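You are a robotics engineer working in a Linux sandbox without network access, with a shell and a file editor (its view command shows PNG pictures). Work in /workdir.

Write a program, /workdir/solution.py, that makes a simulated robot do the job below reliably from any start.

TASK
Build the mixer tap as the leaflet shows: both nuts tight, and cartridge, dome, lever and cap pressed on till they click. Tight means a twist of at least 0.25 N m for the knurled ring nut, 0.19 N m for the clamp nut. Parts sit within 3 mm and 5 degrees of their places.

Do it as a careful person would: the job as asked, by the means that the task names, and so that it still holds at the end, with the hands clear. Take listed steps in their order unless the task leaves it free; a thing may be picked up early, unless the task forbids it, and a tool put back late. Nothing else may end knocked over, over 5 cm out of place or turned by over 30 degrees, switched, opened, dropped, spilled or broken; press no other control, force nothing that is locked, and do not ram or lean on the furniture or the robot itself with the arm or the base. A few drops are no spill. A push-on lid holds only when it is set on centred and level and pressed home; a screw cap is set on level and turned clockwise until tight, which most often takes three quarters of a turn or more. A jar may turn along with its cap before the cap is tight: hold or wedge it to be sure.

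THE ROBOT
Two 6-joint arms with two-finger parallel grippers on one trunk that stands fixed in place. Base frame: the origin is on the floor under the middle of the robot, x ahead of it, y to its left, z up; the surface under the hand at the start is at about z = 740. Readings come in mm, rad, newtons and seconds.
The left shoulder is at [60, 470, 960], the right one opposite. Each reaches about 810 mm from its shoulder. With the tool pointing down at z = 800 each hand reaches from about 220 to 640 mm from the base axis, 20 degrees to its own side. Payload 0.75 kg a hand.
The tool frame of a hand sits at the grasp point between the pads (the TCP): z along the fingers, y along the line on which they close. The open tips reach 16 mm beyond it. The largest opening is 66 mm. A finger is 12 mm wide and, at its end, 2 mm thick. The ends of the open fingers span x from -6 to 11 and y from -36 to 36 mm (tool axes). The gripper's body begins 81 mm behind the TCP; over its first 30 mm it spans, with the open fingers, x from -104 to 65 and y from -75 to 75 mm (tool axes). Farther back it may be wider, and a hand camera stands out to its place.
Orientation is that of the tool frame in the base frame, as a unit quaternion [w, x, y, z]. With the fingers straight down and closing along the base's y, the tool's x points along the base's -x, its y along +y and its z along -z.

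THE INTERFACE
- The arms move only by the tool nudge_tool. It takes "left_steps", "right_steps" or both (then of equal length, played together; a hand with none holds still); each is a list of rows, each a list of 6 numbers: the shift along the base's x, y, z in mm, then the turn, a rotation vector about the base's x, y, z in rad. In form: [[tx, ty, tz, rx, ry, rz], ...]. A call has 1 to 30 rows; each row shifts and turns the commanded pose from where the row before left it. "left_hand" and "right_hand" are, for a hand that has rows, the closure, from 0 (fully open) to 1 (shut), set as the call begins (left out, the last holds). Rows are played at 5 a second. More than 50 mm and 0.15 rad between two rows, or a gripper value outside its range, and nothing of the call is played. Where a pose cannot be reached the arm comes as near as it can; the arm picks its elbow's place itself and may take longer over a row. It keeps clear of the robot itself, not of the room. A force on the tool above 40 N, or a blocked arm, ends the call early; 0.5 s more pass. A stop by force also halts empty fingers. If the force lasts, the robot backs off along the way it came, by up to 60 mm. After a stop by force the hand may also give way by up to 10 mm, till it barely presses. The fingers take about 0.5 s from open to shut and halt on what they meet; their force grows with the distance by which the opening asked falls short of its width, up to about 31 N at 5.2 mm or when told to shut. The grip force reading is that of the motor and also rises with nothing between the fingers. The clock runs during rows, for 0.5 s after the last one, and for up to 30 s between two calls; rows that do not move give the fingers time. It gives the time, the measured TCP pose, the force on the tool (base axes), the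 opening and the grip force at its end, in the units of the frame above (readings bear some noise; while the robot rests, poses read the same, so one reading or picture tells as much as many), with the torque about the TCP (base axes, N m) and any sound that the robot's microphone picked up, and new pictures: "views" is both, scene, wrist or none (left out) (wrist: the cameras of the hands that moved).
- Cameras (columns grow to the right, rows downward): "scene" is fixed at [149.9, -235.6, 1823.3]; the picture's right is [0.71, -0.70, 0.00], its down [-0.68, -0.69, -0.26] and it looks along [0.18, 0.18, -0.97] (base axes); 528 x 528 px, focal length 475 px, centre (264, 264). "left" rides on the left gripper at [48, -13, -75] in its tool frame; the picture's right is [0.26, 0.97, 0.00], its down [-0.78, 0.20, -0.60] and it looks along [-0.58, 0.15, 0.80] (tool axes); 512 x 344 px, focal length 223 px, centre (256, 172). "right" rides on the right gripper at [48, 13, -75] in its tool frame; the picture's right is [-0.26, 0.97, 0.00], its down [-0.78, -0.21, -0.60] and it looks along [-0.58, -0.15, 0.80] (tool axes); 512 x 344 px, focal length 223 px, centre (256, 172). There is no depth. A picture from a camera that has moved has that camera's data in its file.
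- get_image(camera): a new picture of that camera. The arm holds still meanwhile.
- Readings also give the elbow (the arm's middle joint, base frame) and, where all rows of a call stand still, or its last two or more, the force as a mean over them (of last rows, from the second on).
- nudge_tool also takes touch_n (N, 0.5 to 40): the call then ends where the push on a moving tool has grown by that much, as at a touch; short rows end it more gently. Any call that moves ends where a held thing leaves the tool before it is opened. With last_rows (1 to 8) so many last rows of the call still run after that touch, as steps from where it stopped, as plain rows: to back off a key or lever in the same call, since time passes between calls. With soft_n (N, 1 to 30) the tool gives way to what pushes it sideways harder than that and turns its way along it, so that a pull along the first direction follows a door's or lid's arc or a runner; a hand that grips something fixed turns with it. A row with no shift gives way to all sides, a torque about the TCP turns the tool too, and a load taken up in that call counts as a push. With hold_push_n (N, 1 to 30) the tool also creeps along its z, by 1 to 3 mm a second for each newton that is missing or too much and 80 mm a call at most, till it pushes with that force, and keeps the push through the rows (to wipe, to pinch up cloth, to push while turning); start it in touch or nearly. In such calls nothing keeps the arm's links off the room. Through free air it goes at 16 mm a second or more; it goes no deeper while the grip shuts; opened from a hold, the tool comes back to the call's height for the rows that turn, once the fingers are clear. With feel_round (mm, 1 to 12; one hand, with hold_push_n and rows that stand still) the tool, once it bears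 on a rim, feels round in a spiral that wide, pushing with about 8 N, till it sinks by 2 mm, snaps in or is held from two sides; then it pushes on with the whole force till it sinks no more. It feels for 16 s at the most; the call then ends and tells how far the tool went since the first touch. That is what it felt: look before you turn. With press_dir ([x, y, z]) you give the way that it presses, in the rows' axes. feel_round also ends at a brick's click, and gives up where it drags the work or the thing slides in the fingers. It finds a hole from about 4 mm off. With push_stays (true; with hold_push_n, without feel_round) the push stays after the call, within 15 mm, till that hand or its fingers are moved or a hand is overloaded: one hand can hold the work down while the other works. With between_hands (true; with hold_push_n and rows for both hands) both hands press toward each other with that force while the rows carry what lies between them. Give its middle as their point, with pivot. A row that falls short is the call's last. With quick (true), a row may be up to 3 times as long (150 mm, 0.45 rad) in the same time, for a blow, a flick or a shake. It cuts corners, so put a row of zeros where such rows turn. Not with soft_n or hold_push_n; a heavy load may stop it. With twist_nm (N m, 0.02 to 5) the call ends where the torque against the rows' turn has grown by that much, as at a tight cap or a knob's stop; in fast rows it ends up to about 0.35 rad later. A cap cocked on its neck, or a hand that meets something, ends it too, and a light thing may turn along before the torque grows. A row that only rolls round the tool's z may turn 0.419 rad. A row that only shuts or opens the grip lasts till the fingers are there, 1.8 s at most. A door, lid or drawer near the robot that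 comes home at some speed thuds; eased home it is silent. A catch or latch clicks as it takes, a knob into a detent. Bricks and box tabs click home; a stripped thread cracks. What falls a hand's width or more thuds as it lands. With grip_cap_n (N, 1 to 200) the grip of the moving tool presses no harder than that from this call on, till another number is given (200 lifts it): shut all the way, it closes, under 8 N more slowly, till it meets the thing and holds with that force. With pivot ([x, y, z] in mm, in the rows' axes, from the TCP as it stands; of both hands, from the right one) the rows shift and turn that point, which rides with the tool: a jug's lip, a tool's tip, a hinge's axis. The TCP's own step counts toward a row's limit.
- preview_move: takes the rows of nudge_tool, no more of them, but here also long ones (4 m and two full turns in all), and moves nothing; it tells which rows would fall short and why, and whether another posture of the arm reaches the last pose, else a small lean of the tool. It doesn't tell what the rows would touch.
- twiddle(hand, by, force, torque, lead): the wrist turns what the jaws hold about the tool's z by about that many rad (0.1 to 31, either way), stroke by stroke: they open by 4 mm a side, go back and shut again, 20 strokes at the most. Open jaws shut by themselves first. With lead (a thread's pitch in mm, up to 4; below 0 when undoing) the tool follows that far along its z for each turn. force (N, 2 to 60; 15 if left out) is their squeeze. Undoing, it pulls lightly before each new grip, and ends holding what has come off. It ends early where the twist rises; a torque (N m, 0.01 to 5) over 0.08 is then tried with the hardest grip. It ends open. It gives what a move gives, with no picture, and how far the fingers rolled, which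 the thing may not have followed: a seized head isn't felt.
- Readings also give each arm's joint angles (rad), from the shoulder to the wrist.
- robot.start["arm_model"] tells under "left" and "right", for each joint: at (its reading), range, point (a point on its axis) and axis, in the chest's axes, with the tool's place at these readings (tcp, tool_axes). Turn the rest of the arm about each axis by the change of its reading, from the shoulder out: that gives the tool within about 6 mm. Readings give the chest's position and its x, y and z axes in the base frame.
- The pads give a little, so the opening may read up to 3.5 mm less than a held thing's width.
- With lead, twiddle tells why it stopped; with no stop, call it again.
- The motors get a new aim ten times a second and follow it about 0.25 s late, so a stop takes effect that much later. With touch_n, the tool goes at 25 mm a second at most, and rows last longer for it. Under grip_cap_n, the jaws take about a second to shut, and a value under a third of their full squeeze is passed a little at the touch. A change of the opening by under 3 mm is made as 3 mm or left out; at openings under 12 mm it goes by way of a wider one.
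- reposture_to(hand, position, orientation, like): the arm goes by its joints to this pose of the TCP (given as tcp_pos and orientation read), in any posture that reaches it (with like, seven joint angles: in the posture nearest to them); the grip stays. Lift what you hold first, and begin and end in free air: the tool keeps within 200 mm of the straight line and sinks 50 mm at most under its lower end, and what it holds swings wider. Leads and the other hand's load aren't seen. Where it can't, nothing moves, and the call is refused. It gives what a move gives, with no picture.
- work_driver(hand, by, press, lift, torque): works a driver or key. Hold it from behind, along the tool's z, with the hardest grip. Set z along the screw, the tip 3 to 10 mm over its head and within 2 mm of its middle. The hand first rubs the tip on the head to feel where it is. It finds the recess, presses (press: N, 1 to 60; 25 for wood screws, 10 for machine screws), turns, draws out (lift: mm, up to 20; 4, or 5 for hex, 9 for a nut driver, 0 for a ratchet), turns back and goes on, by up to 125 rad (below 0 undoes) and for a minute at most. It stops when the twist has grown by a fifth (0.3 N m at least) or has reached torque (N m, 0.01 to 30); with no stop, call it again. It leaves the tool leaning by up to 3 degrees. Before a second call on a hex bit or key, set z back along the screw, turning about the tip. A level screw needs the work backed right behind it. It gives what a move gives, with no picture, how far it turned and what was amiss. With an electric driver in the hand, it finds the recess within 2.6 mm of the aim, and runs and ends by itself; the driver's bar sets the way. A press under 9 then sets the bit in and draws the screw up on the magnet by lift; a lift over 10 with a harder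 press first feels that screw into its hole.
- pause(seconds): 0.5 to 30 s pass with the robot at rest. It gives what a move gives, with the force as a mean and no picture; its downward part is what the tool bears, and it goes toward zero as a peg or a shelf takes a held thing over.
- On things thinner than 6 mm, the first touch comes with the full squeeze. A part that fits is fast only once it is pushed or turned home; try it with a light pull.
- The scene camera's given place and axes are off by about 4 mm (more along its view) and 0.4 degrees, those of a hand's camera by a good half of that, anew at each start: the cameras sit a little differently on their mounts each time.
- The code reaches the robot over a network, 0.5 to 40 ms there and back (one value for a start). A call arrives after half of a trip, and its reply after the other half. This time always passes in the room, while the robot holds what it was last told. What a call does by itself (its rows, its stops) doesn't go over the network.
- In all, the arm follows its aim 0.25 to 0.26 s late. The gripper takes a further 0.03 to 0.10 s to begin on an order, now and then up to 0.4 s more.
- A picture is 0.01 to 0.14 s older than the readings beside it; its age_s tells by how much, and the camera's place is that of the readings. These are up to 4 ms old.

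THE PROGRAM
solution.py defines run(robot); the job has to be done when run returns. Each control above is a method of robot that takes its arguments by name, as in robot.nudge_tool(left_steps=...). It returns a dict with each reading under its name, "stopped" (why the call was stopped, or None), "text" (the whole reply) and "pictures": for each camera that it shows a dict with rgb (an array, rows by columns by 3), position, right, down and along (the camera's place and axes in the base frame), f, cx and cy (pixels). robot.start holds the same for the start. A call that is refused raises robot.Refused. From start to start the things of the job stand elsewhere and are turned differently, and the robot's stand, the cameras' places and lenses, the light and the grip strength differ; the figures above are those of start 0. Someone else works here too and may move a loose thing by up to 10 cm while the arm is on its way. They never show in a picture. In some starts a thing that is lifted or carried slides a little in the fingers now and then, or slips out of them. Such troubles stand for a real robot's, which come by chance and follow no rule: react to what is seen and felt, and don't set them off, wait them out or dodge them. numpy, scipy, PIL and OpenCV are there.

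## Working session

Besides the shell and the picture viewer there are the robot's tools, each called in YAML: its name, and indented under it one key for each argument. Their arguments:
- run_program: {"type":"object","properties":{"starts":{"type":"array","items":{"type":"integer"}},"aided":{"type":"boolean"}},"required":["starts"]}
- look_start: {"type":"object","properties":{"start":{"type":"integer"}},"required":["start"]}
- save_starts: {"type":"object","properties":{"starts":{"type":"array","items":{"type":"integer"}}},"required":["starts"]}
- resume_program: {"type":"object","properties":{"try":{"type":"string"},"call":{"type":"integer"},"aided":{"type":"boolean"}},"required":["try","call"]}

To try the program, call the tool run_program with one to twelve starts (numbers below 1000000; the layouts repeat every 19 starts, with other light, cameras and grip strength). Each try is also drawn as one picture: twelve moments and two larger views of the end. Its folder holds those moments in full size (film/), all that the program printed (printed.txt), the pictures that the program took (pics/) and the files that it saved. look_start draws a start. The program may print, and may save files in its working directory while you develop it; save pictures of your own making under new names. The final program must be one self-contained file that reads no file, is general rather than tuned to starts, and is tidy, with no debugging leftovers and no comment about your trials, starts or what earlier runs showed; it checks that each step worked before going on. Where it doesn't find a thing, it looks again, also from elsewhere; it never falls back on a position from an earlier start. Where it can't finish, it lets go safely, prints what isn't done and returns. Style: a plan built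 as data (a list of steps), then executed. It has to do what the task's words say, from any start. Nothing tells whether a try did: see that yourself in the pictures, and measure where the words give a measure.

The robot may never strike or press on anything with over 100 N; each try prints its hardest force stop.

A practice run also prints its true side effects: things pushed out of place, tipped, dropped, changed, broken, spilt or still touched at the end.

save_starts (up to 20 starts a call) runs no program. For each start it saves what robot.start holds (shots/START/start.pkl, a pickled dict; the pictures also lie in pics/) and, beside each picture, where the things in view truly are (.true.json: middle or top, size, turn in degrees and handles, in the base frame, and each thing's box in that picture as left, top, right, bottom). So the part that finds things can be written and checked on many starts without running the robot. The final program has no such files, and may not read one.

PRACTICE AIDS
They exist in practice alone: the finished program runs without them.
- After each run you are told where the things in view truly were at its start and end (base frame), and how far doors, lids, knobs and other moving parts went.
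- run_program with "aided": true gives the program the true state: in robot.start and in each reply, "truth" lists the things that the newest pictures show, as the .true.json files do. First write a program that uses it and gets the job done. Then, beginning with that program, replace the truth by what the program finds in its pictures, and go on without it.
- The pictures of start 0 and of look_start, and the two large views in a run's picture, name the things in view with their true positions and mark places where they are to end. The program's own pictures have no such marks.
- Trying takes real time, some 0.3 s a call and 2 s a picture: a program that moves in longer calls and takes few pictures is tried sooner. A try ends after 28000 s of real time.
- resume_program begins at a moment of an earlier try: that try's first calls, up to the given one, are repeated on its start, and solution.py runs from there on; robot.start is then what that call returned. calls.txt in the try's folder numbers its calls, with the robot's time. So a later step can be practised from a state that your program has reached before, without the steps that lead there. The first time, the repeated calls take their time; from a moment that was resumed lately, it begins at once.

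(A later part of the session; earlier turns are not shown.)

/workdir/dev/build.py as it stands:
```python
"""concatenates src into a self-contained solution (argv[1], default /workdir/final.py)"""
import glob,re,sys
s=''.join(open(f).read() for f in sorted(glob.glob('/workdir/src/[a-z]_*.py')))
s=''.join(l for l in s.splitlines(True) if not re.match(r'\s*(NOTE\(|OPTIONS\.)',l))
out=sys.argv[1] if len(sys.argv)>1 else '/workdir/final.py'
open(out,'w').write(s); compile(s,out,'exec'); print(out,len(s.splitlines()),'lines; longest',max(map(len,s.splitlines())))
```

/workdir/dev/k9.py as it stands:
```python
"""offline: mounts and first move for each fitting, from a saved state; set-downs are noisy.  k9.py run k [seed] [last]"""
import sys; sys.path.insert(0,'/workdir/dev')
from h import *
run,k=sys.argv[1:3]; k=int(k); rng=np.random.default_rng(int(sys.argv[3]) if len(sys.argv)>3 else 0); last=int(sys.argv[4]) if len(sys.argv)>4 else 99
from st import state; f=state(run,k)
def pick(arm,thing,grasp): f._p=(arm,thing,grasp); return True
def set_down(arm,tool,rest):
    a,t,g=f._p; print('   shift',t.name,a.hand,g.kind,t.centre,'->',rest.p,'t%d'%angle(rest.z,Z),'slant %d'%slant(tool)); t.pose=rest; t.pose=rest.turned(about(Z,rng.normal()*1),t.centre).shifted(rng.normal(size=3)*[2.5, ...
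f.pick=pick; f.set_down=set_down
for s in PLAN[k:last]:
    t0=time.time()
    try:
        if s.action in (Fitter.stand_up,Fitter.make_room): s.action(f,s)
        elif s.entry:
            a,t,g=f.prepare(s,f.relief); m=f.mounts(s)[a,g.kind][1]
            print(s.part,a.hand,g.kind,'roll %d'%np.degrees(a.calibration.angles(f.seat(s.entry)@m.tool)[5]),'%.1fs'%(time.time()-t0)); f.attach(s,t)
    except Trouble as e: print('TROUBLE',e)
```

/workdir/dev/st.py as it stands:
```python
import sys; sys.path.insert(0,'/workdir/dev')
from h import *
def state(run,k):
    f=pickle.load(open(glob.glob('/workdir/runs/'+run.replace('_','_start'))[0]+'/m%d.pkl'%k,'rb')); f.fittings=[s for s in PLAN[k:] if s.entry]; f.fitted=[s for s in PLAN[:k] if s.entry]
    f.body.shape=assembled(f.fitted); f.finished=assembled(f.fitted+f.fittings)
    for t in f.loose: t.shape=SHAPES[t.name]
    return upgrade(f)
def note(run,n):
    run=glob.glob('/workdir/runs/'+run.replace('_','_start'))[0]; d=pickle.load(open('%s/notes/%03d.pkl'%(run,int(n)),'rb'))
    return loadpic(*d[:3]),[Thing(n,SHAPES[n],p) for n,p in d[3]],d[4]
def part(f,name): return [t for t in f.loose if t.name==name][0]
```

```bash
cd /workdir; cut -c1-200 runs/052_start201/log.txt
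```

```text
1341.3 calibrated left 10 0.75 [-1.4 -0.0 1.0 4.2 -2.2 -0.6] [-0.3 -4.6 1.8] [495.7 -47.7 756.0] 
1393.7 calibrated right 11 0.69 [-0.4 -0.5 0.0 0.9 1.7 2.7] [5.1 -2.1 -2.0] [495.8 -48.1 756.0] 
1393.7 found #1 cap [374.9 -352.8 762.1] t0 0.82; lever [333.6 -206.0 751.9] t0 0.74
1393.7 STEP set the lever on (19) cpu 28 calls 45
1393.7 pick right lever (1 90 180) [333.6 -206.0 751.9] tilt 0.01 slant 0.01 
1418.6 see lever 0.61 [-0.3 0.1 -0.0] [-0.0 -0.0 -0.3] #2 T[328.0 -177.0 753.0] t0 y-169
1423.5 at [-0.6 -0.5 -0.3] [-0.4 -0.7 4.1] 
1426.9 set down lever [401.4 -234.7 756.0] tilt 0.00 slant 0.00 
1432.5 load lever 17.30 0.63 [0.5 0.0 -0.9] [-0.0 0.6 -0.3] #3 T[440.0 -212.0 792.0] t1 y121
1435.8 down [0.5 -0.2 0.6] [2.5 1.2 5.8] 
1442.0 see lever 0.72 [0.1 0.2 0.0] [-0.0 0.0 0.2] #4 T[439.0 -211.0 769.0] t0 y120
1442.0 pick right lever (1 90 180) [415.9 -226.6 768.0] tilt 0.00 slant 0.00 
1444.8 see lever 0.67 [-0.1 -0.1 0.0] [0.0 -0.0 -0.1] #5 T[439.0 -211.0 769.0] t0 y120
1450.3 at [-0.5 -0.5 0.2] [-5.8 -3.9 3.1] 
1453.8 set down lever [413.4 -234.7 756.0] tilt 0.00 slant 0.00 
1456.5 load lever 17.30 0.64 [0.2 0.2 0.4] [-0.2 -0.1 0.1] #6 T[451.0 -212.0 791.0] t0 y120
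1460.4 down [-0.5 -2.5 -0.5] [-0.3 -1.0 7.3] 
1466.7 see lever 0.69 [-0.1 0.0 0.0] [0.0 -0.0 0.0] #7 T[450.0 -214.0 769.0] t0 y120
1466.7 pick right lever (0 -15 210) [426.7 -229.1 768.0] tilt 0.00 slant 15.00 
1469.8 see lever 0.75 [-0.1 -0.3 0.0] [0.0 -0.0 0.2] #8 T[450.0 -214.0 769.0] t0 y120
1474.3 at [-0.2 -1.0 0.2] [2.0 1.5 2.5] 
1488.6 load lever 42.80 0.66 [-0.7 -0.1 -0.1] [0.2 -2.3 0.6] #9 T[451.0 -45.0 952.0] t0 y-90
1488.6 body 0.61 plate 57.19 [-0.4 -0.2 -0.0] -0.01 #10 T[495.0 -46.0 820.0] t0 y-90
1492.7 over right (0 -15 210) 17.42 [0.7 0.7 174.6 0.1 -0.0] 
1494.2 lower [0.4 -0.5 166.7 0.2 -0.2] [12.7 12.5 0.1] 
1495.7 lower [0.2 -0.1 159.2 0.1 -0.4] [1.5 1.5 2.8] 
1497.1 lower [-0.4 0.2 154.2 0.2 -0.3] [1.3 1.3 2.5] 
1498.6 press 8 [-0.9 -0.4 153.2 0.3 -0.1] [-5.2 -5.8 3.8] 
1500.2 press 14 [-0.9 -0.3 152.6 0.2 0.1] [-2.5 -2.4 11.0] 
1501.7 press 20 [-0.9 -0.5 152.3 0.1 -0.0] [-5.2 -5.9 13.6] 
1503.2 press 26 [-1.3 -1.0 148.8 -0.4 0.3] [-4.7 -3.6 16.2] 
1504.7 press 32 [-2.6 -2.0 142.0 -0.9 0.8] [6.9 6.8 20.4] 
1510.0 STEP click the lever home (20) cpu 31 calls 105
1523.4 body 0.68 plate 113.38 [0.2 0.1 -0.0] -0.10 #11 T[495.0 -46.0 820.0] t0 y-90
1523.4 on tap? lever 0.75 [-0.6 0.2 153.7] 1.52 -2.36 #12 T[450.0 -44.0 921.0] t2 y-93
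1534.4 pointed 17.30 [0.0 -0.1 -2.1] [11.0 13.1 0.0] 
1546.2 body 0.69 plate 113.48 [0.1 0.1 -0.0] -0.09 #13 T[495.0 -46.0 820.0] t0 y-90
1546.2 on tap? lever 0.70 [-0.4 0.3 154.0] 2.67 0.45 #14 T[450.0 -46.0 921.0] t3 y-90
1558.1    !! heard: snap None 
1558.1 top press 12 [-0.4 0.5 3.1] [-1.2 -0.4 16.2] 
1561.9 STOP (21)
```

```bash
cd /workdir; cat > solution.py <<'E'
def run(robot):
    r=robot.nudge_tool(right_steps=[[10,14,0,0,0,0]]*20+[[0]*6]*3,views='both')
    for t in r['truth']:
        if 'size' in t and 'mailer' not in t['name']: print(t['name'],t['centre'],t.get('tilt'),t.get('yaw'))
E
```

```text
(no output)
```

resume_program:
  try: "050_start207"
  call: 568
  aided: true

```text
start 207: the program ran to its end; ended at 1185 s after 1 calls; force stops 0; side effects: none; picture: runs/053_start207/film.png
truly, at the start (base frame, mm): base seal middle [416.0, -24.0, 765.0], turned -90.0 degrees; base ring middle [516.0, -24.0, 762.0], turned -90.0 degrees; slide ring middle [416.0, 61.0, 766.0], turned -90.0 degrees; swivel spout middle [528.0, -350.0, 787.0], turned 0.0 degrees; slide ring middle [516.0, 61.0, 766.0], turned -90.0 degrees; limiter ring middle [394.0, -131.0, 760.0], turned 86.0 degrees; knurled ring nut middle [350.0, 183.0, 755.0], turned 131.0 degrees; tap cartridge middle [387.0, -301.0, 773.0], turned 73.0 degrees; clamp nut middle [522.0, 179.0, 766.0], turned 77.0 degrees; dome cover middle [461.0, -339.0, 772.0], turned -90.0 degrees; mixer lever middle [371.0, -404.0, 769.0], turned 12.0 degrees; lever cap middle [471.0, -433.0, 761.0], turned 72.0 degrees; tap body middle [491.0, -149.0, 820.0], turned -90.0 degrees; tap parts board middle [466.0, -149.0, 760.0], turned -90.0 degrees; fudge box middle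 [496.0, -562.0, 749.0], turned -3.0 degrees; brown mailer left inner wall middle [408.0, -633.0, 741.0], turned to 0.0 degrees (shut 90.0, open 0.0)
truly, at the end (base frame, mm): base seal middle [492.0, -149.0, 772.0], turned -89.0 degrees; base ring middle [492.0, -149.0, 781.0], turned -113.0 degrees; slide ring middle [491.0, -149.0, 790.0], turned -122.0 degrees; swivel spout middle [406.0, -149.0, 825.0], turned -90.0 degrees; slide ring middle [492.0, -149.0, 853.0], turned -177.0 degrees; limiter ring middle [491.0, -149.0, 897.0], turned -50.0 degrees; knurled ring nut middle [491.0, -149.0, 863.0], turned 152.0 degrees; tap cartridge middle [491.0, -149.0, 888.0], turned -67.0 degrees; clamp nut middle [491.0, -149.0, 883.0], turned 48.0 degrees; dome cover middle [491.0, -149.0, 886.0], turned -114.0 degrees; mixer lever middle [447.0, -150.0, 921.0], turned -88.0 degrees; lever cap middle [491.0, -149.0, 935.0], turned 101.0 degrees; tap body middle [491.0, -149.0, 820.0], turned -90.0 degrees; tap parts board middle [466.0, -149.0, 760.0], turned -90.0 degrees; cup divider middle [493.0, 484.0, 806.0], turned -90.0 degrees; leaflet middle [751.0, -72.0, 873.0], turned -83.0 degrees
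truly, parts that move: brown mailer left inner wall turns from 90 (shut) to 0 (open) degrees: 0 at the start, 0 to 0 on the way, 0 at the end; brown mailer left wall top turns from 90 (shut) to 0 (open) degrees: 0 at the start, 0 to 0 on the way, 0 at the end; brown mailer left outer wall turns from 90 (shut) to 0 (open) degrees: -0 at the start, -0 to -0 on the way, -0 at the end
base seal [492.0, -149.0, 772.0] 0 -89.0
base ring [492.0, -149.0, 781.0] 0 -113.0
slide ring [491.0, -149.0, 790.0] 0 -122.0
swivel spout [406.0, -149.0, 825.0] 0 -90.0
slide ring [492.0, -149.0, 853.0] 0 -177.0
limiter ring [491.0, -149.0, 897.0] 0 -50.0
knurled ring nut [491.0, -149.0, 863.0] 0 152.0
tap cartridge [491.0, -149.0, 888.0] 0 -67.0
clamp nut [491.0, -149.0, 883.0] 0 48.0
dome cover [491.0, -149.0, 886.0] 0 -114.0
mixer lever [447.0, -150.0, 921.0] 0 -88.0
lever cap [491.0, -149.0, 935.0] 0 101.0
tap body [491.0, -149.0, 820.0] 0 -90.0
tap parts board [466.0, -149.0, 760.0] 0 -90.0
cup divider [493.0, 484.0, 806.0] 3 -90.0
leaflet [751.0, -72.0, 873.0] 0 -83.0
```

```bash
cd /workdir; python3 dev/build.py /workdir/solution.py; diff /tmp/solution_050.py solution.py; export OMP_NUM_THREADS=1 OPENBLAS_NUM_THREADS=1; cd /tmp/w; for r in 044_125 044_114 044_121 044_131; do timeout 120 python3 /workdir/dev/k9.py $r 1 | grep -i "lever\|TROUBLE"; done
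```

```text
/workdir/solution.py 2325 lines; longest 140
1319c1319
<     """A round stretch of a part, from height `low` to `high` along an axis, that the fingers can close on."""
---
>     """A stretch of a part, from height `low` to `high` along an axis, that the fingers can close on."""
1327a1328,1329
>     room: float = 20.0  # how much wider the fingers open
>     toll: float = 0.0   # what it costs more than the part's other pinches
1331c1333
<         return min(66, round(self.width + (14 if self.aside else 20)))
---
>         return min(66, round(self.width + self.room))
1335,1336c1337,1338
<         room = -self.beyond * R[2, 2] + math.copysign(6 * R[2, 0], -R[2, 2])
<         height = np.clip((self.low if R[2, 2] <= 0 else self.high) + room, self.low, self.high)
---
>         inset = -self.beyond * R[2, 2] + math.copysign(6 * R[2, 0], -R[2, 2])
>         height = np.clip((self.low if R[2, 2] <= 0 else self.high) + inset, self.low, self.high)
1342c1344
<     "base seal": [Pinch(4.5, 0.3, 4.5, 3.5, leans=tuple(range(-40, 41, 5)), aside=25.5)],
---
>     "base seal": [Pinch(4.5, 0.3, 4.5, 3.5, leans=tuple(range(-40, 41, 5)), aside=25.5, room=14)],
1352c1354,1355
<     "lever": [Pinch(43, 4, 17, 10)],
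---
>     "lever": [Pinch(43, 4, 17, 10),
>               Pinch(17, 33, 33, 5, (0, 180), (-105, -90, -75, 75, 90, 105), Pose(Z * 17, swing(Z, -X)), room=12, toll=15)],
1641c1644,1645
<                 yield 0.5 * slant(tool) + 40 * abs(tool.R[2, 1]) + 3 * cramped + max(0, roll - 60) / 15 + stretched, arm, grasp
---
>                 awkward = 0.5 * slant(tool) + 40 * abs(tool.R[2, 1]) + max(0, roll - 60) / 15
>                 yield grasp.pinch.toll + awkward + 3 * cramped + stretched, arm, grasp
   shift lever right (0, -20, 45) [ 346.8 -192.5  765.4] -> [ 425.8 -223.9  756. ] t0 slant 20
lever right (0, -15, 195) roll -148 1.4s
lever right (0, -5, 210) roll -161 0.9s
lever right (0, -5, 195) roll -154 0.9s
lever right (0, 0, 195) roll -158 0.6s
```

run_program:
  starts: [210,211,212,213,214,215,216,217,218,220]

```text
start 210: the program ran to its end; ended at 1312 s after 622 calls; force stops 0; side effects: none; picture: runs/054_start210/film.png
truly, at the start (base frame, mm): base seal middle [416.0, 26.0, 765.0], turned -90.0 degrees; base ring middle [541.0, 33.0, 762.0], turned -101.0 degrees; slide ring middle [416.0, 111.0, 766.0], turned -90.0 degrees; swivel spout middle [528.0, -300.0, 787.0], turned 0.0 degrees; slide ring middle [516.0, 111.0, 766.0], turned -90.0 degrees; limiter ring middle [367.0, -35.0, 760.0], turned 70.0 degrees; knurled ring nut middle [378.0, 198.0, 762.0], turned -55.0 degrees; tap cartridge middle [370.0, -156.0, 774.0], turned 23.0 degrees; clamp nut middle [539.0, 204.0, 766.0], turned -37.0 degrees; dome cover middle [461.0, -289.0, 772.0], turned -90.0 degrees; mixer lever middle [358.0, -378.0, 769.0], turned -14.0 degrees; lever cap middle [430.0, -359.0, 761.0], turned 47.0 degrees; tap body middle [491.0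, -99.0, 820.0], turned -90.0 degrees; tap parts board middle [466.0, -99.0, 760.0], turned -90.0 degrees; fudge box middle [496.0, -512.0, 749.0], turned -3.0 degrees; leaflet middle [785.0, -141.0, 873.0], turned -82.0 degrees
truly, at the end (base frame, mm): base seal middle [491.0, -98.0, 772.0], turned -179.0 degrees; base ring middle [492.0, -99.0, 781.0], turned -13.0 degrees; swivel spout middle [406.0, -99.0, 825.0], turned -90.0 degrees; slide ring middle [491.0, -99.0, 790.0], turned 165.0 degrees; limiter ring middle [492.0, -99.0, 897.0], turned -170.0 degrees; knurled ring nut middle [491.0, -99.0, 863.0], turned -179.0 degrees; clamp nut middle [491.0, -99.0, 883.0], turned -90.0 degrees; dome cover middle [491.0, -99.0, 886.0], turned -46.0 degrees; mixer lever middle [447.0, -99.0, 921.0], turned -89.0 degrees; lever cap middle [491.0, -99.0, 935.0], turned 32.0 degrees; cup divider middle [493.0, 534.0, 806.0], turned -90.0 degrees; brown mailer left inner wall middle [408.0, -583.0, 741.0], turned to 0.0 degrees (shut 90.0, open 0.0); brown mailer left front ear middle [319.0, -661.0, 741.0], turned to -0.0 degrees (shut 90.0, open 0.0); brown mailer left wall top middle [408.0, -617.0, 741.0], turned to 0.0 degrees (shut 90.0, open 0.0); fudge box middle [496.0, -512.0, 749.0], turned -3.0 degrees; brown mailer left outer wall middle [408.0, -652.0, 741.0], turned to -0.0 degrees (shut 90.0, open 0.0)
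truly, parts that move: brown mailer left inner wall turns from 90 (shut) to 0 (open) degrees: 0 at the start, 0 to 0 on the way, 0 at the end; brown mailer left front ear turns from 90 (shut) to 0 (open) degrees: -0 at the start, -0 to -0 on the way, -0 at the end; brown mailer left wall top turns from 90 (shut) to 0 (open) degrees: 0 at the start, 0 to 0 on the way, 0 at the end; brown mailer left outer wall turns from 90 (shut) to 0 (open) degrees: -0 at the start, -0 to -0 on the way, -0 at the end
set the lever on: the right arm was stopped: stopped in row 11 (right hand): the held thing left the tool; the commanded pose is now the measured one
the tap is built

start 211: the program ran to its end; ended at 1448 s after 709 calls; force stops 0; side effects: none; picture: runs/054_start211/film.png
truly, at the start (base frame, mm): base seal middle [416.0, 26.0, 765.0], turned -90.0 degrees; base ring middle [516.0, 26.0, 762.0], turned -90.0 degrees; slide ring middle [416.0, 111.0, 766.0], turned -90.0 degrees; swivel spout middle [620.0, -308.0, 761.0], turned 80.0 degrees; slide ring middle [516.0, 111.0, 766.0], turned -90.0 degrees; limiter ring middle [355.0, -174.0, 755.0], turned -112.0 degrees; knurled ring nut middle [367.0, 229.0, 758.0], turned 103.0 degrees; tap cartridge middle [461.0, -214.0, 790.0], turned -90.0 degrees; clamp nut middle [504.0, 218.0, 766.0], turned -46.0 degrees; dome cover middle [461.0, -289.0, 772.0], turned -90.0 degrees; mixer lever middle [398.0, -333.0, 769.0], turned 0.0 degrees; lever cap middle [450.0, -433.0, 761.0], turned 8.0 degrees; tap body middle [491.0, -99.0, 820.0], turned -90.0 degrees; tap parts board middle [466.0, -99.0, 760.0], turned -90.0 degrees
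truly, at the end (base frame, mm): base seal middle [492.0, -99.0, 772.0], turned -157.0 degrees; base ring middle [492.0, -99.0, 781.0], turned -136.0 degrees; swivel spout middle [406.0, -97.0, 825.0], turned -91.0 degrees; slide ring middle [492.0, -98.0, 790.0], turned 177.0 degrees; limiter ring middle [492.0, -98.0, 897.0], turned 162.0 degrees; knurled ring nut middle [492.0, -98.0, 863.0], turned 55.0 degrees; clamp nut middle [492.0, -98.0, 883.0], turned -121.0 degrees; dome cover middle [492.0, -98.0, 886.0], turned 134.0 degrees; mixer lever middle [448.0, -97.0, 921.0], turned -91.0 degrees; lever cap middle [492.0, -98.0, 935.0], turned 113.0 degrees; cup divider middle [493.0, 534.0, 806.0], turned -90.0 degrees; brown mailer left inner wall middle [409.0, -583.0, 741.0], turned to 0.0 degrees (shut 90.0, open 0.0); brown mailer left front ear middle [320.0, -661.0, 741.0], turned to -0.0 degrees (shut 90.0, open 0.0); brown mailer left wall top middle [409.0, -617.0, 741.0], turned to 0.0 degrees (shut 90.0, open 0.0); fudge box middle [496.0, -512.0, 749.0], turned -3.0 degrees; brown mailer left outer wall middle [409.0, -652.0, 741.0], turned to -0.0 degrees (shut 90.0, open 0.0)
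truly, parts that move: brown mailer left inner wall turns from 90 (shut) to 0 (open) degrees: 0 at the start, 0 to 0 on the way, 0 at the end; brown mailer left front ear turns from 90 (shut) to 0 (open) degrees: -0 at the start, -0 to -0 on the way, -0 at the end; brown mailer left wall top turns from 90 (shut) to 0 (open) degrees: 0 at the start, 0 to 0 on the way, 0 at the end; brown mailer left outer wall turns from 90 (shut) to 0 (open) degrees: -0 at the start, -0 to -0 on the way, -0 at the end; brown mailer left lid wing turns from 90 (shut) to 0 (open) degrees: 0 at the start, 0 to 0 on the way, 0 at the end; brown mailer left back ear turns from 90 (shut) to 0 (open) degrees: 0 at the start, 0 to 0 on the way, 0 at the end
the tap is built

start 212: the program ran to its end; ended at 336 s after 171 calls; force stops 4, the hardest at 48 N; side effects: none; picture: runs/054_start212/film.png
truly, at the start (base frame, mm): base seal middle [416.0, 26.0, 765.0], turned -90.0 degrees; base ring middle [516.0, 26.0, 762.0], turned -90.0 degrees; slide ring middle [416.0, 111.0, 766.0], turned -90.0 degrees; swivel spout middle [528.0, -300.0, 787.0], turned 0.0 degrees; slide ring middle [516.0, 111.0, 766.0], turned -90.0 degrees; limiter ring middle [355.0, -235.0, 755.0], turned -83.0 degrees; knurled ring nut middle [406.0, 233.0, 762.0], turned 97.0 degrees; tap cartridge middle [385.0, -62.0, 773.0], turned -18.0 degrees; clamp nut middle [498.0, 250.0, 762.0], turned -75.0 degrees; dome cover middle [346.0, -134.0, 767.0], turned -46.0 degrees; mixer lever middle [390.0, -370.0, 769.0], turned -36.0 degrees; lever cap middle [486.0, -461.0, 745.0], turned 177.0 degrees; tap body middle [491.0, -99.0, 820.0], turned -90.0 degrees; tap parts board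 middle [466.0, -99.0, 760.0], turned -90.0 degrees; fudge box middle [496.0, -512.0, 749.0], turned -3.0 degrees; leaflet middle [777.0, -182.0, 873.0], turned -86.0 degrees
truly, at the end (base frame, mm): base seal middle [492.0, -98.0, 864.0], turned 177.0 degrees; base ring middle [442.0, -237.0, 762.0], turned -55.0 degrees; slide ring middle [417.0, 112.0, 766.0], turned -90.0 degrees; swivel spout middle [529.0, -299.0, 787.0], turned 0.0 degrees; slide ring middle [517.0, 112.0, 766.0], turned -90.0 degrees; limiter ring middle [355.0, -235.0, 755.0], turned -83.0 degrees; knurled ring nut middle [407.0, 234.0, 762.0], turned 97.0 degrees; tap cartridge middle [453.0, -194.0, 772.0], turned -46.0 degrees; clamp nut middle [498.0, 252.0, 762.0], turned -76.0 degrees; dome cover middle [346.0, -133.0, 766.0], turned -44.0 degrees; mixer lever middle [391.0, -369.0, 769.0], turned -36.0 degrees; lever cap middle [486.0, -461.0, 745.0], turned 177.0 degrees; cup divider middle [493.0, 534.0, 806.0], turned -90.0 degrees; brown mailer left inner wall middle [408.0, -583.0, 741.0], turned to 0.0 degrees (shut 90.0, open 0.0); brown mailer left front ear middle [319.0, -661.0, 741.0], turned to -0.0 degrees (shut 90.0, open 0.0); brown mailer left wall top middle [408.0, -617.0, 741.0], turned to 0.0 degrees (shut 90.0, open 0.0)
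truly, parts that move: brown mailer left inner wall turns from 90 (shut) to 0 (open) degrees: 0 at the start, 0 to 0 on the way, 0 at the end; brown mailer left front ear turns from 90 (shut) to 0 (open) degrees: -0 at the start, -0 to -0 on the way, -0 at the end; brown mailer left wall top turns from 90 (shut) to 0 (open) degrees: 0 at the start, 0 to 0 on the way, 0 at the end; brown mailer left outer wall turns from 90 (shut) to 0 (open) degrees: -0 at the start, -0 to -0 on the way, -0 at the end
stand the cartridge up, so that it cannot roll: the right arm was stopped: stopped in row 6 (right hand): the held thing left the tool; the commanded pose is now the measured one
fit the base ring: the right arm was stopped: stopped in row 5 (right hand): the force on the tool passed its limit at 40 N (the readings are from after the stop); the commanded pose is now the measured one
fit the base ring: the right arm was stopped: stopped in row 3 (right hand): the force on the tool passed its limit at 48 N (the readings are from after the stop); the commanded pose is now the measured one
fit the base ring: the right arm was stopped: stopped in row 6 (right hand): the force on the tool passed its limit at 40 N (the readings are from after the stop); the commanded pose is now the measured one
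fit the base ring: the right arm was stopped: stopped in row 5 (right hand): the force on the tool passed its limit at 40 N (the readings are from after the stop); the commanded pose is now the measured one
fit the base ring: the right hand does not get to its place
fit the base ring: the right hand does not get to its place
not done: fit the base ring; fit the lower slide ring; make room for the spout; fit the spout; fit the upper slide ring; start the ring nut; point the spout to the front; tighten the ring nut; check the spout's heading; set the cartridge in; click the cartridge home; start the clamp nut; tighten the clamp nut; fit the limiter ring; set the dome on; click the dome home; set the lever on; click the lever home; set the cap on; click the cap home; take the hands away

start 213: the program ran to its end; ended at 1343 s after 660 calls; force stops 0; side effects: none; picture: runs/054_start213/film.png
truly, at the start (base frame, mm): base seal middle [416.0, 26.0, 765.0], turned -90.0 degrees; base ring middle [516.0, 26.0, 762.0], turned -90.0 degrees; slide ring middle [416.0, 111.0, 766.0], turned -90.0 degrees; swivel spout middle [528.0, -300.0, 787.0], turned 0.0 degrees; slide ring middle [516.0, 111.0, 766.0], turned -90.0 degrees; limiter ring middle [346.0, -57.0, 752.0], turned -60.0 degrees; knurled ring nut middle [570.0, 227.0, 757.0], turned 75.0 degrees; tap cartridge middle [402.0, -127.0, 774.0], turned -3.0 degrees; clamp nut middle [488.0, 238.0, 766.0], turned 87.0 degrees; dome cover middle [461.0, -289.0, 772.0], turned -90.0 degrees; mixer lever middle [398.0, -333.0, 769.0], turned 0.0 degrees; lever cap middle [400.0, -429.0, 761.0], turned 91.0 degrees; tap body middle [491.0, -99.0, 820.0], turned -90.0 degrees; tap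 parts board middle [466.0, -99.0, 760.0], turned -90.0 degrees
truly, at the end (base frame, mm): base seal middle [492.0, -99.0, 772.0], turned 174.0 degrees; base ring middle [492.0, -100.0, 781.0], turned -149.0 degrees; swivel spout middle [406.0, -99.0, 825.0], turned -90.0 degrees; slide ring middle [492.0, -100.0, 790.0], turned 149.0 degrees; limiter ring middle [492.0, -99.0, 897.0], turned -164.0 degrees; knurled ring nut middle [492.0, -99.0, 863.0], turned -153.0 degrees; clamp nut middle [492.0, -99.0, 883.0], turned 72.0 degrees; dome cover middle [492.0, -99.0, 886.0], turned -46.0 degrees; mixer lever middle [448.0, -97.0, 921.0], turned -93.0 degrees; lever cap middle [492.0, -99.0, 935.0], turned -149.0 degrees; brown mailer left inner wall middle [409.0, -583.0, 741.0], turned to 0.0 degrees (shut 90.0, open 0.0); brown mailer left front ear middle [320.0, -661.0, 741.0], turned to -0.0 degrees (shut 90.0, open 0.0); brown mailer left wall top middle [409.0, -617.0, 741.0], turned to 0.0 degrees (shut 90.0, open 0.0); fudge box middle [496.0, -512.0, 749.0], turned -3.0 degrees; brown mailer left outer wall middle [409.0, -652.0, 741.0], turned to -0.0 degrees (shut 90.0, open 0.0); brown mailer left back ear middle [498.0, -661.0, 741.0], turned to 0.0 degrees (shut 90.0, open 0.0)
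truly, parts that move: brown mailer left inner wall turns from 90 (shut) to 0 (open) degrees: 0 at the start, 0 to 0 on the way, 0 at the end; brown mailer left front ear turns from 90 (shut) to 0 (open) degrees: -0 at the start, -0 to -0 on the way, -0 at the end; brown mailer left wall top turns from 90 (shut) to 0 (open) degrees: 0 at the start, 0 to 0 on the way, 0 at the end; brown mailer left outer wall turns from 90 (shut) to 0 (open) degrees: -0 at the start, -0 to -0 on the way, -0 at the end; brown mailer left back ear turns from 90 (shut) to 0 (open) degrees: 0 at the start, 0 to 0 on the way, 0 at the end
start the ring nut: the left arm was stopped: stopped in row 9 (left hand): the held thing left the tool; the commanded pose is now the measured one
the tap is built

start 214: the program ran to its end; ended at 1258 s after 606 calls; force stops 0; side effects: none; picture: runs/054_start214/film.png
truly, at the start (base frame, mm): base seal middle [316.0, 76.0, 765.0], turned -90.0 degrees; base ring middle [416.0, 76.0, 762.0], turned -90.0 degrees; slide ring middle [316.0, 161.0, 766.0], turned -90.0 degrees; swivel spout middle [516.0, -279.0, 761.0], turned 84.0 degrees; slide ring middle [416.0, 161.0, 766.0], turned -90.0 degrees; limiter ring middle [293.0, -38.0, 760.0], turned 125.0 degrees; knurled ring nut middle [304.0, 286.0, 762.0], turned 98.0 degrees; tap cartridge middle [297.0, -153.0, 773.0], turned -148.0 degrees; clamp nut middle [400.0, 275.0, 766.0], turned -167.0 degrees; dome cover middle [402.0, -400.0, 768.0], turned 82.0 degrees; mixer lever middle [247.0, -270.0, 769.0], turned -102.0 degrees; lever cap middle [384.0, -185.0, 761.0], turned -170.0 degrees; tap body middle [391.0, -49.0, 820.0], turned -90.0 degrees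; fudge box middle [396.0, -462.0, 749.0], turned -3.0 degrees; tap parts board middle [366.0, -49.0, 760.0], turned -90.0 degrees; brown mailer left inner wall middle [308.0, -533.0, 741.0], turned to 0.0 degrees (shut 90.0, open 0.0)
truly, at the end (base frame, mm): base ring middle [391.0, -50.0, 781.0], turned 28.0 degrees; slide ring middle [392.0, -51.0, 853.0], turned 133.0 degrees; swivel spout middle [305.0, -48.0, 825.0], turned -92.0 degrees; slide ring middle [391.0, -51.0, 790.0], turned -17.0 degrees; knurled ring nut middle [391.0, -50.0, 863.0], turned 146.0 degrees; tap cartridge middle [391.0, -50.0, 888.0], turned -73.0 degrees; clamp nut middle [391.0, -50.0, 883.0], turned -57.0 degrees; dome cover middle [391.0, -50.0, 886.0], turned -9.0 degrees; mixer lever middle [347.0, -49.0, 921.0], turned -91.0 degrees; lever cap middle [391.0, -50.0, 935.0], turned -111.0 degrees; cup divider middle [393.0, 584.0, 806.0], turned -90.0 degrees; brown mailer left inner wall middle [308.0, -533.0, 741.0], turned to 0.0 degrees (shut 90.0, open 0.0); fudge box middle [396.0, -462.0, 749.0], turned -3.0 degrees; brown mailer left wall top middle [308.0, -567.0, 741.0], turned to 0.0 degrees (shut 90.0, open 0.0); brown mailer left outer wall middle [308.0, -602.0, 741.0], turned to -0.0 degrees (shut 90.0, open 0.0); brown mailer left front ear middle [219.0, -611.0, 741.0], turned to -0.0 degrees (shut 90.0, open 0.0)
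truly, parts that move: brown mailer left inner wall turns from 90 (shut) to 0 (open) degrees: 0 at the start, 0 to 0 on the way, 0 at the end; brown mailer left wall top turns from 90 (shut) to 0 (open) degrees: 0 at the start, 0 to 0 on the way, 0 at the end; brown mailer left outer wall turns from 90 (shut) to 0 (open) degrees: -0 at the start, -0 to -0 on the way, -0 at the end; brown mailer left lid wing turns from 90 (shut) to 0 (open) degrees: 0 at the start, 0 to 0 on the way, 0 at the end; brown mailer left back ear turns from 90 (shut) to 0 (open) degrees: 0 at the start, 0 to 0 on the way, 0 at the end; brown mailer left front ear turns from 90 (shut) to 0 (open) degrees: -0 at the start, -0 to -0 on the way, -0 at the end
the tap is built

start 215: the program ran to its end; ended at 1415 s after 709 calls; force stops 0; side effects: none; picture: runs/054_start215/film.png
truly, at the start (base frame, mm): base seal middle [416.0, 76.0, 765.0], turned -90.0 degrees; base ring middle [371.0, -6.0, 762.0], turned 152.0 degrees; slide ring middle [416.0, 161.0, 766.0], turned -90.0 degrees; swivel spout middle [553.0, -265.0, 787.0], turned -5.0 degrees; slide ring middle [516.0, 161.0, 766.0], turned -90.0 degrees; knurled ring nut middle [412.0, 270.0, 762.0], turned 71.0 degrees; tap cartridge middle [389.0, -93.0, 774.0], turned 69.0 degrees; clamp nut middle [561.0, 241.0, 766.0], turned -81.0 degrees; dome cover middle [461.0, -239.0, 772.0], turned -90.0 degrees; mixer lever middle [325.0, -210.0, 755.0], turned -157.0 degrees; lever cap middle [414.0, -398.0, 753.0], turned -151.0 degrees; tap body middle [491.0, -49.0, 820.0], turned -90.0 degrees; tap parts board middle [466.0, -49.0, 760.0], turned -90.0 degrees
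truly, at the end (base frame, mm): base seal middle [493.0, -49.0, 772.0], turned -115.0 degrees; base ring middle [493.0, -49.0, 781.0], turned -93.0 degrees; swivel spout middle [408.0, -48.0, 825.0], turned -91.0 degrees; slide ring middle [494.0, -48.0, 790.0], turned 163.0 degrees; knurled ring nut middle [494.0, -48.0, 863.0], turned -31.0 degrees; clamp nut middle [494.0, -48.0, 883.0], turned 174.0 degrees; dome cover middle [494.0, -48.0, 886.0], turned -149.0 degrees; mixer lever middle [450.0, -48.0, 921.0], turned -90.0 degrees; lever cap middle [494.0, -48.0, 935.0], turned -85.0 degrees; brown mailer left front ear middle [319.0, -611.0, 741.0], turned to -0.0 degrees (shut 90.0, open 0.0); brown mailer left inner wall middle [408.0, -533.0, 741.0], turned to 0.0 degrees (shut 90.0, open 0.0); brown mailer left wall top middle [408.0, -567.0, 741.0], turned to 0.0 degrees (shut 90.0, open 0.0); brown mailer left outer wall middle [408.0, -602.0, 741.0], turned to -0.0 degrees (shut 90.0, open 0.0); fudge box middle [496.0, -462.0, 749.0], turned -3.0 degrees; brown mailer front wall middle [318.0, -727.0, 741.0], turned to 0.0 degrees (shut 90.0, open 0.0); brown mailer left back ear middle [498.0, -611.0, 741.0], turned to 0.0 degrees (shut 90.0, open 0.0)
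truly, parts that move: brown mailer left front ear turns from 90 (shut) to 0 (open) degrees: -0 at the start, -0 to -0 on the way, -0 at the end; brown mailer left inner wall turns from 90 (shut) to 0 (open) degrees: 0 at the start, 0 to 0 on the way, 0 at the end; brown mailer left wall top turns from 90 (shut) to 0 (open) degrees: 0 at the start, 0 to 0 on the way, 0 at the end; brown mailer left outer wall turns from 90 (shut) to 0 (open) degrees: -0 at the start, -0 to -0 on the way, -0 at the end; brown mailer left lid wing turns from 90 (shut) to 0 (open) degrees: 0 at the start, 0 to 0 on the way, 0 at the end; brown mailer left back ear turns from 90 (shut) to 0 (open) degrees: 0 at the start, 0 to 0 on the way, 0 at the end; brown mailer front wall turns from 90 (shut) to 0 (open) degrees: 0 at the start, 0 to 0 on the way, 0 at the end
the tap is built

start 216: the program ran to its end; ended at 1329 s after 618 calls; force stops 0; side effects: none; picture: runs/054_start216/film.png
truly, at the start (base frame, mm): base seal middle [416.0, 26.0, 765.0], turned -90.0 degrees; base ring middle [516.0, 26.0, 762.0], turned -90.0 degrees; slide ring middle [416.0, 111.0, 766.0], turned -90.0 degrees; swivel spout middle [528.0, -300.0, 787.0], turned 0.0 degrees; slide ring middle [516.0, 111.0, 766.0], turned -90.0 degrees; limiter ring middle [372.0, -129.0, 760.0], turned 43.0 degrees; knurled ring nut middle [364.0, 239.0, 756.0], turned -168.0 degrees; tap cartridge middle [461.0, -214.0, 790.0], turned -90.0 degrees; clamp nut middle [446.0, 208.0, 766.0], turned 25.0 degrees; dome cover middle [461.0, -289.0, 772.0], turned -90.0 degrees; mixer lever middle [398.0, -333.0, 769.0], turned 0.0 degrees; lever cap middle [516.0, -457.0, 745.0],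 turned -12.0 degrees; tap body middle [491.0, -99.0, 820.0], turned -90.0 degrees; tap parts board middle [466.0, -99.0, 760.0], turned -90.0 degrees
truly, at the end (base frame, mm): base seal middle [491.0, -100.0, 772.0], turned -168.0 degrees; base ring middle [490.0, -100.0, 781.0], turned -166.0 degrees; swivel spout middle [405.0, -99.0, 825.0], turned -91.0 degrees; slide ring middle [491.0, -100.0, 790.0], turned 163.0 degrees; limiter ring middle [491.0, -99.0, 897.0], turned 12.0 degrees; knurled ring nut middle [491.0, -99.0, 863.0], turned 20.0 degrees; clamp nut middle [491.0, -99.0, 883.0], turned -97.0 degrees; dome cover middle [491.0, -99.0, 886.0], turned -98.0 degrees; mixer lever middle [446.0, -100.0, 921.0], turned -90.0 degrees; lever cap middle [490.0, -100.0, 935.0], turned -154.0 degrees; cup divider middle [493.0, 534.0, 806.0], turned -90.0 degrees; brown mailer left inner wall middle [408.0, -583.0, 741.0], turned to 0.0 degrees (shut 90.0, open 0.0); brown mailer left front ear middle [319.0, -661.0, 741.0], turned to -0.0 degrees (shut 90.0, open 0.0); brown mailer left wall top middle [408.0, -617.0, 741.0], turned to 0.0 degrees (shut 90.0, open 0.0); fudge box middle [496.0, -512.0, 749.0], turned -3.0 degrees; brown mailer left outer wall middle [408.0, -652.0, 741.0], turned to -0.0 degrees (shut 90.0, open 0.0)
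truly, parts that move: brown mailer left inner wall turns from 90 (shut) to 0 (open) degrees: 0 at the start, 0 to 0 on the way, 0 at the end; brown mailer left front ear turns from 90 (shut) to 0 (open) degrees: -0 at the start, -0 to -0 on the way, -0 at the end; brown mailer left wall top turns from 90 (shut) to 0 (open) degrees: 0 at the start, 0 to 0 on the way, 0 at the end; brown mailer left outer wall turns from 90 (shut) to 0 (open) degrees: -0 at the start, -0 to -0 on the way, -0 at the end; brown mailer left back ear turns from 90 (shut) to 0 (open) degrees: 0 at the start, 0 to 0 on the way, 0 at the end
set the lever on: the right arm was stopped: stopped in row 6 (right hand): the held thing left the tool; the commanded pose is now the measured one
the tap is built

start 217: the program ran to its end; ended at 1333 s after 637 calls; force stops 0; side effects: none; picture: runs/054_start217/film.png
truly, at the start (base frame, mm): base seal middle [416.0, 26.0, 765.0], turned -90.0 degrees; base ring middle [516.0, 26.0, 762.0], turned -90.0 degrees; slide ring middle [416.0, 111.0, 766.0], turned -90.0 degrees; swivel spout middle [528.0, -300.0, 787.0], turned 0.0 degrees; slide ring middle [516.0, 111.0, 766.0], turned -90.0 degrees; limiter ring middle [346.0, -142.0, 752.0], turned 100.0 degrees; knurled ring nut middle [376.0, 220.0, 762.0], turned 76.0 degrees; tap cartridge middle [387.0, -67.0, 774.0], turned 124.0 degrees; clamp nut middle [531.0, 252.0, 762.0], turned 48.0 degrees; dome cover middle [461.0, -289.0, 772.0], turned -90.0 degrees; mixer lever middle [398.0, -333.0, 769.0], turned 0.0 degrees; lever cap middle [461.0, -420.0, 761.0], turned -13.0 degrees; tap body middle [491.0, -99.0, 820.0], turned -90.0 degrees; tap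 parts board middle [466.0, -99.0, 760.0], turned -90.0 degrees; fudge box middle [496.0, -512.0, 749.0], turned -3.0 degrees; brown mailer left inner wall middle [408.0, -583.0, 741.0], turned to 0.0 degrees (shut 90.0, open 0.0)
truly, at the end (base frame, mm): base ring middle [492.0, -99.0, 781.0], turned -75.0 degrees; swivel spout middle [406.0, -99.0, 825.0], turned -90.0 degrees; knurled ring nut middle [492.0, -99.0, 863.0], turned 84.0 degrees; clamp nut middle [492.0, -99.0, 883.0], turned 134.0 degrees; dome cover middle [492.0, -99.0, 886.0], turned -106.0 degrees; mixer lever middle [447.0, -100.0, 921.0], turned -89.0 degrees; lever cap middle [491.0, -99.0, 935.0], turned 62.0 degrees; brown mailer left inner wall middle [408.0, -583.0, 741.0], turned to 0.0 degrees (shut 90.0, open 0.0); brown mailer left front ear middle [319.0, -661.0, 741.0], turned to -0.0 degrees (shut 90.0, open 0.0); brown mailer left wall top middle [408.0, -617.0, 741.0], turned to 0.0 degrees (shut 90.0, open 0.0); fudge box middle [496.0, -512.0, 749.0], turned -3.0 degrees; brown mailer left outer wall middle [408.0, -652.0, 741.0], turned to -0.0 degrees (shut 90.0, open 0.0); brown mailer left back ear middle [498.0, -661.0, 741.0], turned to 0.0 degrees (shut 90.0, open 0.0)
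truly, parts that move: brown mailer left inner wall turns from 90 (shut) to 0 (open) degrees: 0 at the start, 0 to 0 on the way, 0 at the end; brown mailer left front ear turns from 90 (shut) to 0 (open) degrees: -0 at the start, -0 to -0 on the way, -0 at the end; brown mailer left wall top turns from 90 (shut) to 0 (open) degrees: 0 at the start, 0 to 0 on the way, 0 at the end; brown mailer left outer wall turns from 90 (shut) to 0 (open) degrees: -0 at the start, -0 to -0 on the way, -0 at the end; brown mailer left back ear turns from 90 (shut) to 0 (open) degrees: 0 at the start, 0 to 0 on the way, 0 at the end
the tap is built

start 218: the program ran to its end; ended at 465 s after 262 calls; force stops 0; side effects: none; picture: runs/054_start218/film.png
truly, at the start (base frame, mm): base seal middle [366.0, 126.0, 765.0], turned -90.0 degrees; base ring middle [479.0, 137.0, 762.0], turned 172.0 degrees; slide ring middle [366.0, 211.0, 766.0], turned -90.0 degrees; swivel spout middle [478.0, -200.0, 787.0], turned 0.0 degrees; slide ring middle [466.0, 211.0, 766.0], turned -90.0 degrees; limiter ring middle [348.0, -114.0, 760.0], turned -90.0 degrees; knurled ring nut middle [410.0, 337.0, 762.0], turned 41.0 degrees; tap cartridge middle [411.0, -114.0, 790.0], turned -90.0 degrees; clamp nut middle [515.0, 347.0, 760.0], turned 75.0 degrees; dome cover middle [297.0, -43.0, 767.0], turned -118.0 degrees; mixer lever middle [348.0, -233.0, 769.0], turned 0.0 degrees; lever cap middle [377.0, -336.0, 761.0], turned 123.0 degrees; tap body middle [441.0, 1.0, 820.0], turned -90.0 degrees; tap parts board middle [416.0, 1.0, 760.0], turned -90.0 degrees; leaflet middle [726.0, -19.0, 873.0], turned -103.0 degrees; fudge box middle [446.0,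 -412.0, 749.0], turned -3.0 degrees
truly, at the end (base frame, mm): base seal middle [442.0, 1.0, 772.0], turned -45.0 degrees; base ring middle [441.0, 1.0, 781.0], turned -171.0 degrees; slide ring middle [441.0, 1.0, 790.0], turned -59.0 degrees; swivel spout middle [277.0, -297.0, 762.0], turned 179.0 degrees; slide ring middle [466.0, 211.0, 766.0], turned -90.0 degrees; limiter ring middle [348.0, -114.0, 760.0], turned -90.0 degrees; knurled ring nut middle [410.0, 337.0, 762.0], turned 41.0 degrees; tap cartridge middle [411.0, -114.0, 790.0], turned -90.0 degrees; clamp nut middle [515.0, 347.0, 760.0], turned 75.0 degrees; dome cover middle [411.0, -236.0, 772.0], turned -121.0 degrees; mixer lever middle [348.0, -233.0, 769.0], turned 0.0 degrees; lever cap middle [377.0, -336.0, 761.0], turned 123.0 degrees; brown mailer left front ear middle [269.0, -561.0, 741.0], turned to -0.0 degrees (shut 90.0, open 0.0); brown mailer left inner wall middle [358.0, -483.0, 741.0], turned to 0.0 degrees (shut 90.0, open 0.0); brown mailer left wall top middle [358.0, -517.0, 741.0], turned to 0.0 degrees (shut 90.0, open 0.0); brown mailer left outer wall middle [358.0, -552.0, 741.0], turned to -0.0 degrees (shut 90.0, open 0.0)
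truly, parts that move: brown mailer left front ear turns from 90 (shut) to 0 (open) degrees: -0 at the start, -0 to -0 on the way, -0 at the end; brown mailer left inner wall turns from 90 (shut) to 0 (open) degrees: 0 at the start, 0 to 0 on the way, 0 at the end; brown mailer left wall top turns from 90 (shut) to 0 (open) degrees: 0 at the start, 0 to 0 on the way, 0 at the end; brown mailer left outer wall turns from 90 (shut) to 0 (open) degrees: -0 at the start, -0 to -0 on the way, -0 at the end
fit the spout: the right hand does not get to its place
fit the spout: the right hand does not get to its place
fit the spout: the right hand does not get to its place
fit the spout: the right hand does not get to its place
fit the spout: the right hand does not get to its place
fit the spout: the right hand does not get to its place
not done: fit the spout; fit the upper slide ring; start the ring nut; point the spout to the front; tighten the ring nut; check the spout's heading; set the cartridge in; click the cartridge home; start the clamp nut; tighten the clamp nut; fit the limiter ring; set the dome on; click the dome home; set the lever on; click the lever home; set the cap on; click the cap home; take the hands away

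start 220: the program ran to its end; ended at 1355 s after 679 calls; force stops 0; side effects: none; picture: runs/054_start220/film.png
truly, at the start (base frame, mm): base seal middle [416.0, 76.0, 765.0], turned -90.0 degrees; base ring middle [516.0, 76.0, 762.0], turned -90.0 degrees; slide ring middle [416.0, 161.0, 766.0], turned -90.0 degrees; swivel spout middle [562.0, -319.0, 772.0], turned 5.0 degrees; slide ring middle [516.0, 161.0, 766.0], turned -90.0 degrees; limiter ring middle [384.0, -64.0, 760.0], turned -65.0 degrees; knurled ring nut middle [416.0, 296.0, 760.0], turned 142.0 degrees; tap cartridge middle [461.0, -164.0, 790.0], turned -90.0 degrees; clamp nut middle [542.0, 237.0, 766.0], turned -45.0 degrees; dome cover middle [461.0, -239.0, 772.0], turned -90.0 degrees; mixer lever middle [337.0, -174.0, 760.0], turned -143.0 degrees; lever cap middle [371.0, -354.0, 761.0], turned -134.0 degrees; tap body middle [491.0, -49.0, 820.0], turned -90.0 degrees; tap parts board middle [466.0, -49.0, 760.0], turned -90.0 degrees
truly, at the end (base frame, mm): base seal middle [492.0, -48.0, 772.0], turned -122.0 degrees; base ring middle [492.0, -48.0, 781.0], turned 30.0 degrees; slide ring middle [492.0, -49.0, 790.0], turned -44.0 degrees; swivel spout middle [406.0, -49.0, 825.0], turned -90.0 degrees; limiter ring middle [492.0, -48.0, 897.0], turned 158.0 degrees; knurled ring nut middle [492.0, -48.0, 863.0], turned -172.0 degrees; clamp nut middle [492.0, -48.0, 883.0], turned -135.0 degrees; dome cover middle [492.0, -48.0, 886.0], turned 136.0 degrees; mixer lever middle [448.0, -48.0, 921.0], turned -89.0 degrees; lever cap middle [493.0, -48.0, 935.0], turned 47.0 degrees; brown mailer left front ear middle [320.0, -611.0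, 741.0], turned to -0.0 degrees (shut 90.0, open 0.0); brown mailer left inner wall middle [409.0, -533.0, 741.0], turned to 0.0 degrees (shut 90.0, open 0.0); cup divider middle [493.0, 584.0, 806.0], turned -90.0 degrees; brown mailer left wall top middle [409.0, -567.0, 741.0], turned to 0.0 degrees (shut 90.0, open 0.0); brown mailer left outer wall middle [409.0, -602.0, 741.0], turned to -0.0 degrees (shut 90.0, open 0.0); fudge box middle [496.0, -462.0, 749.0], turned -3.0 degrees
truly, parts that move: brown mailer left front ear turns from 90 (shut) to 0 (open) degrees: -0 at the start, -0 to -0 on the way, -0 at the end; brown mailer left inner wall turns from 90 (shut) to 0 (open) degrees: 0 at the start, 0 to 0 on the way, 0 at the end; brown mailer left wall top turns from 90 (shut) to 0 (open) degrees: 0 at the start, 0 to 0 on the way, 0 at the end; brown mailer left outer wall turns from 90 (shut) to 0 (open) degrees: -0 at the start, -0 to -0 on the way, -0 at the end; brown mailer left back ear turns from 90 (shut) to 0 (open) degrees: 0 at the start, 0 to 0 on the way, 0 at the end; brown mailer left lid wing turns from 90 (shut) to 0 (open) degrees: 0 at the start, 0 to 0 on the way, 0 at the end
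the tap is built
```

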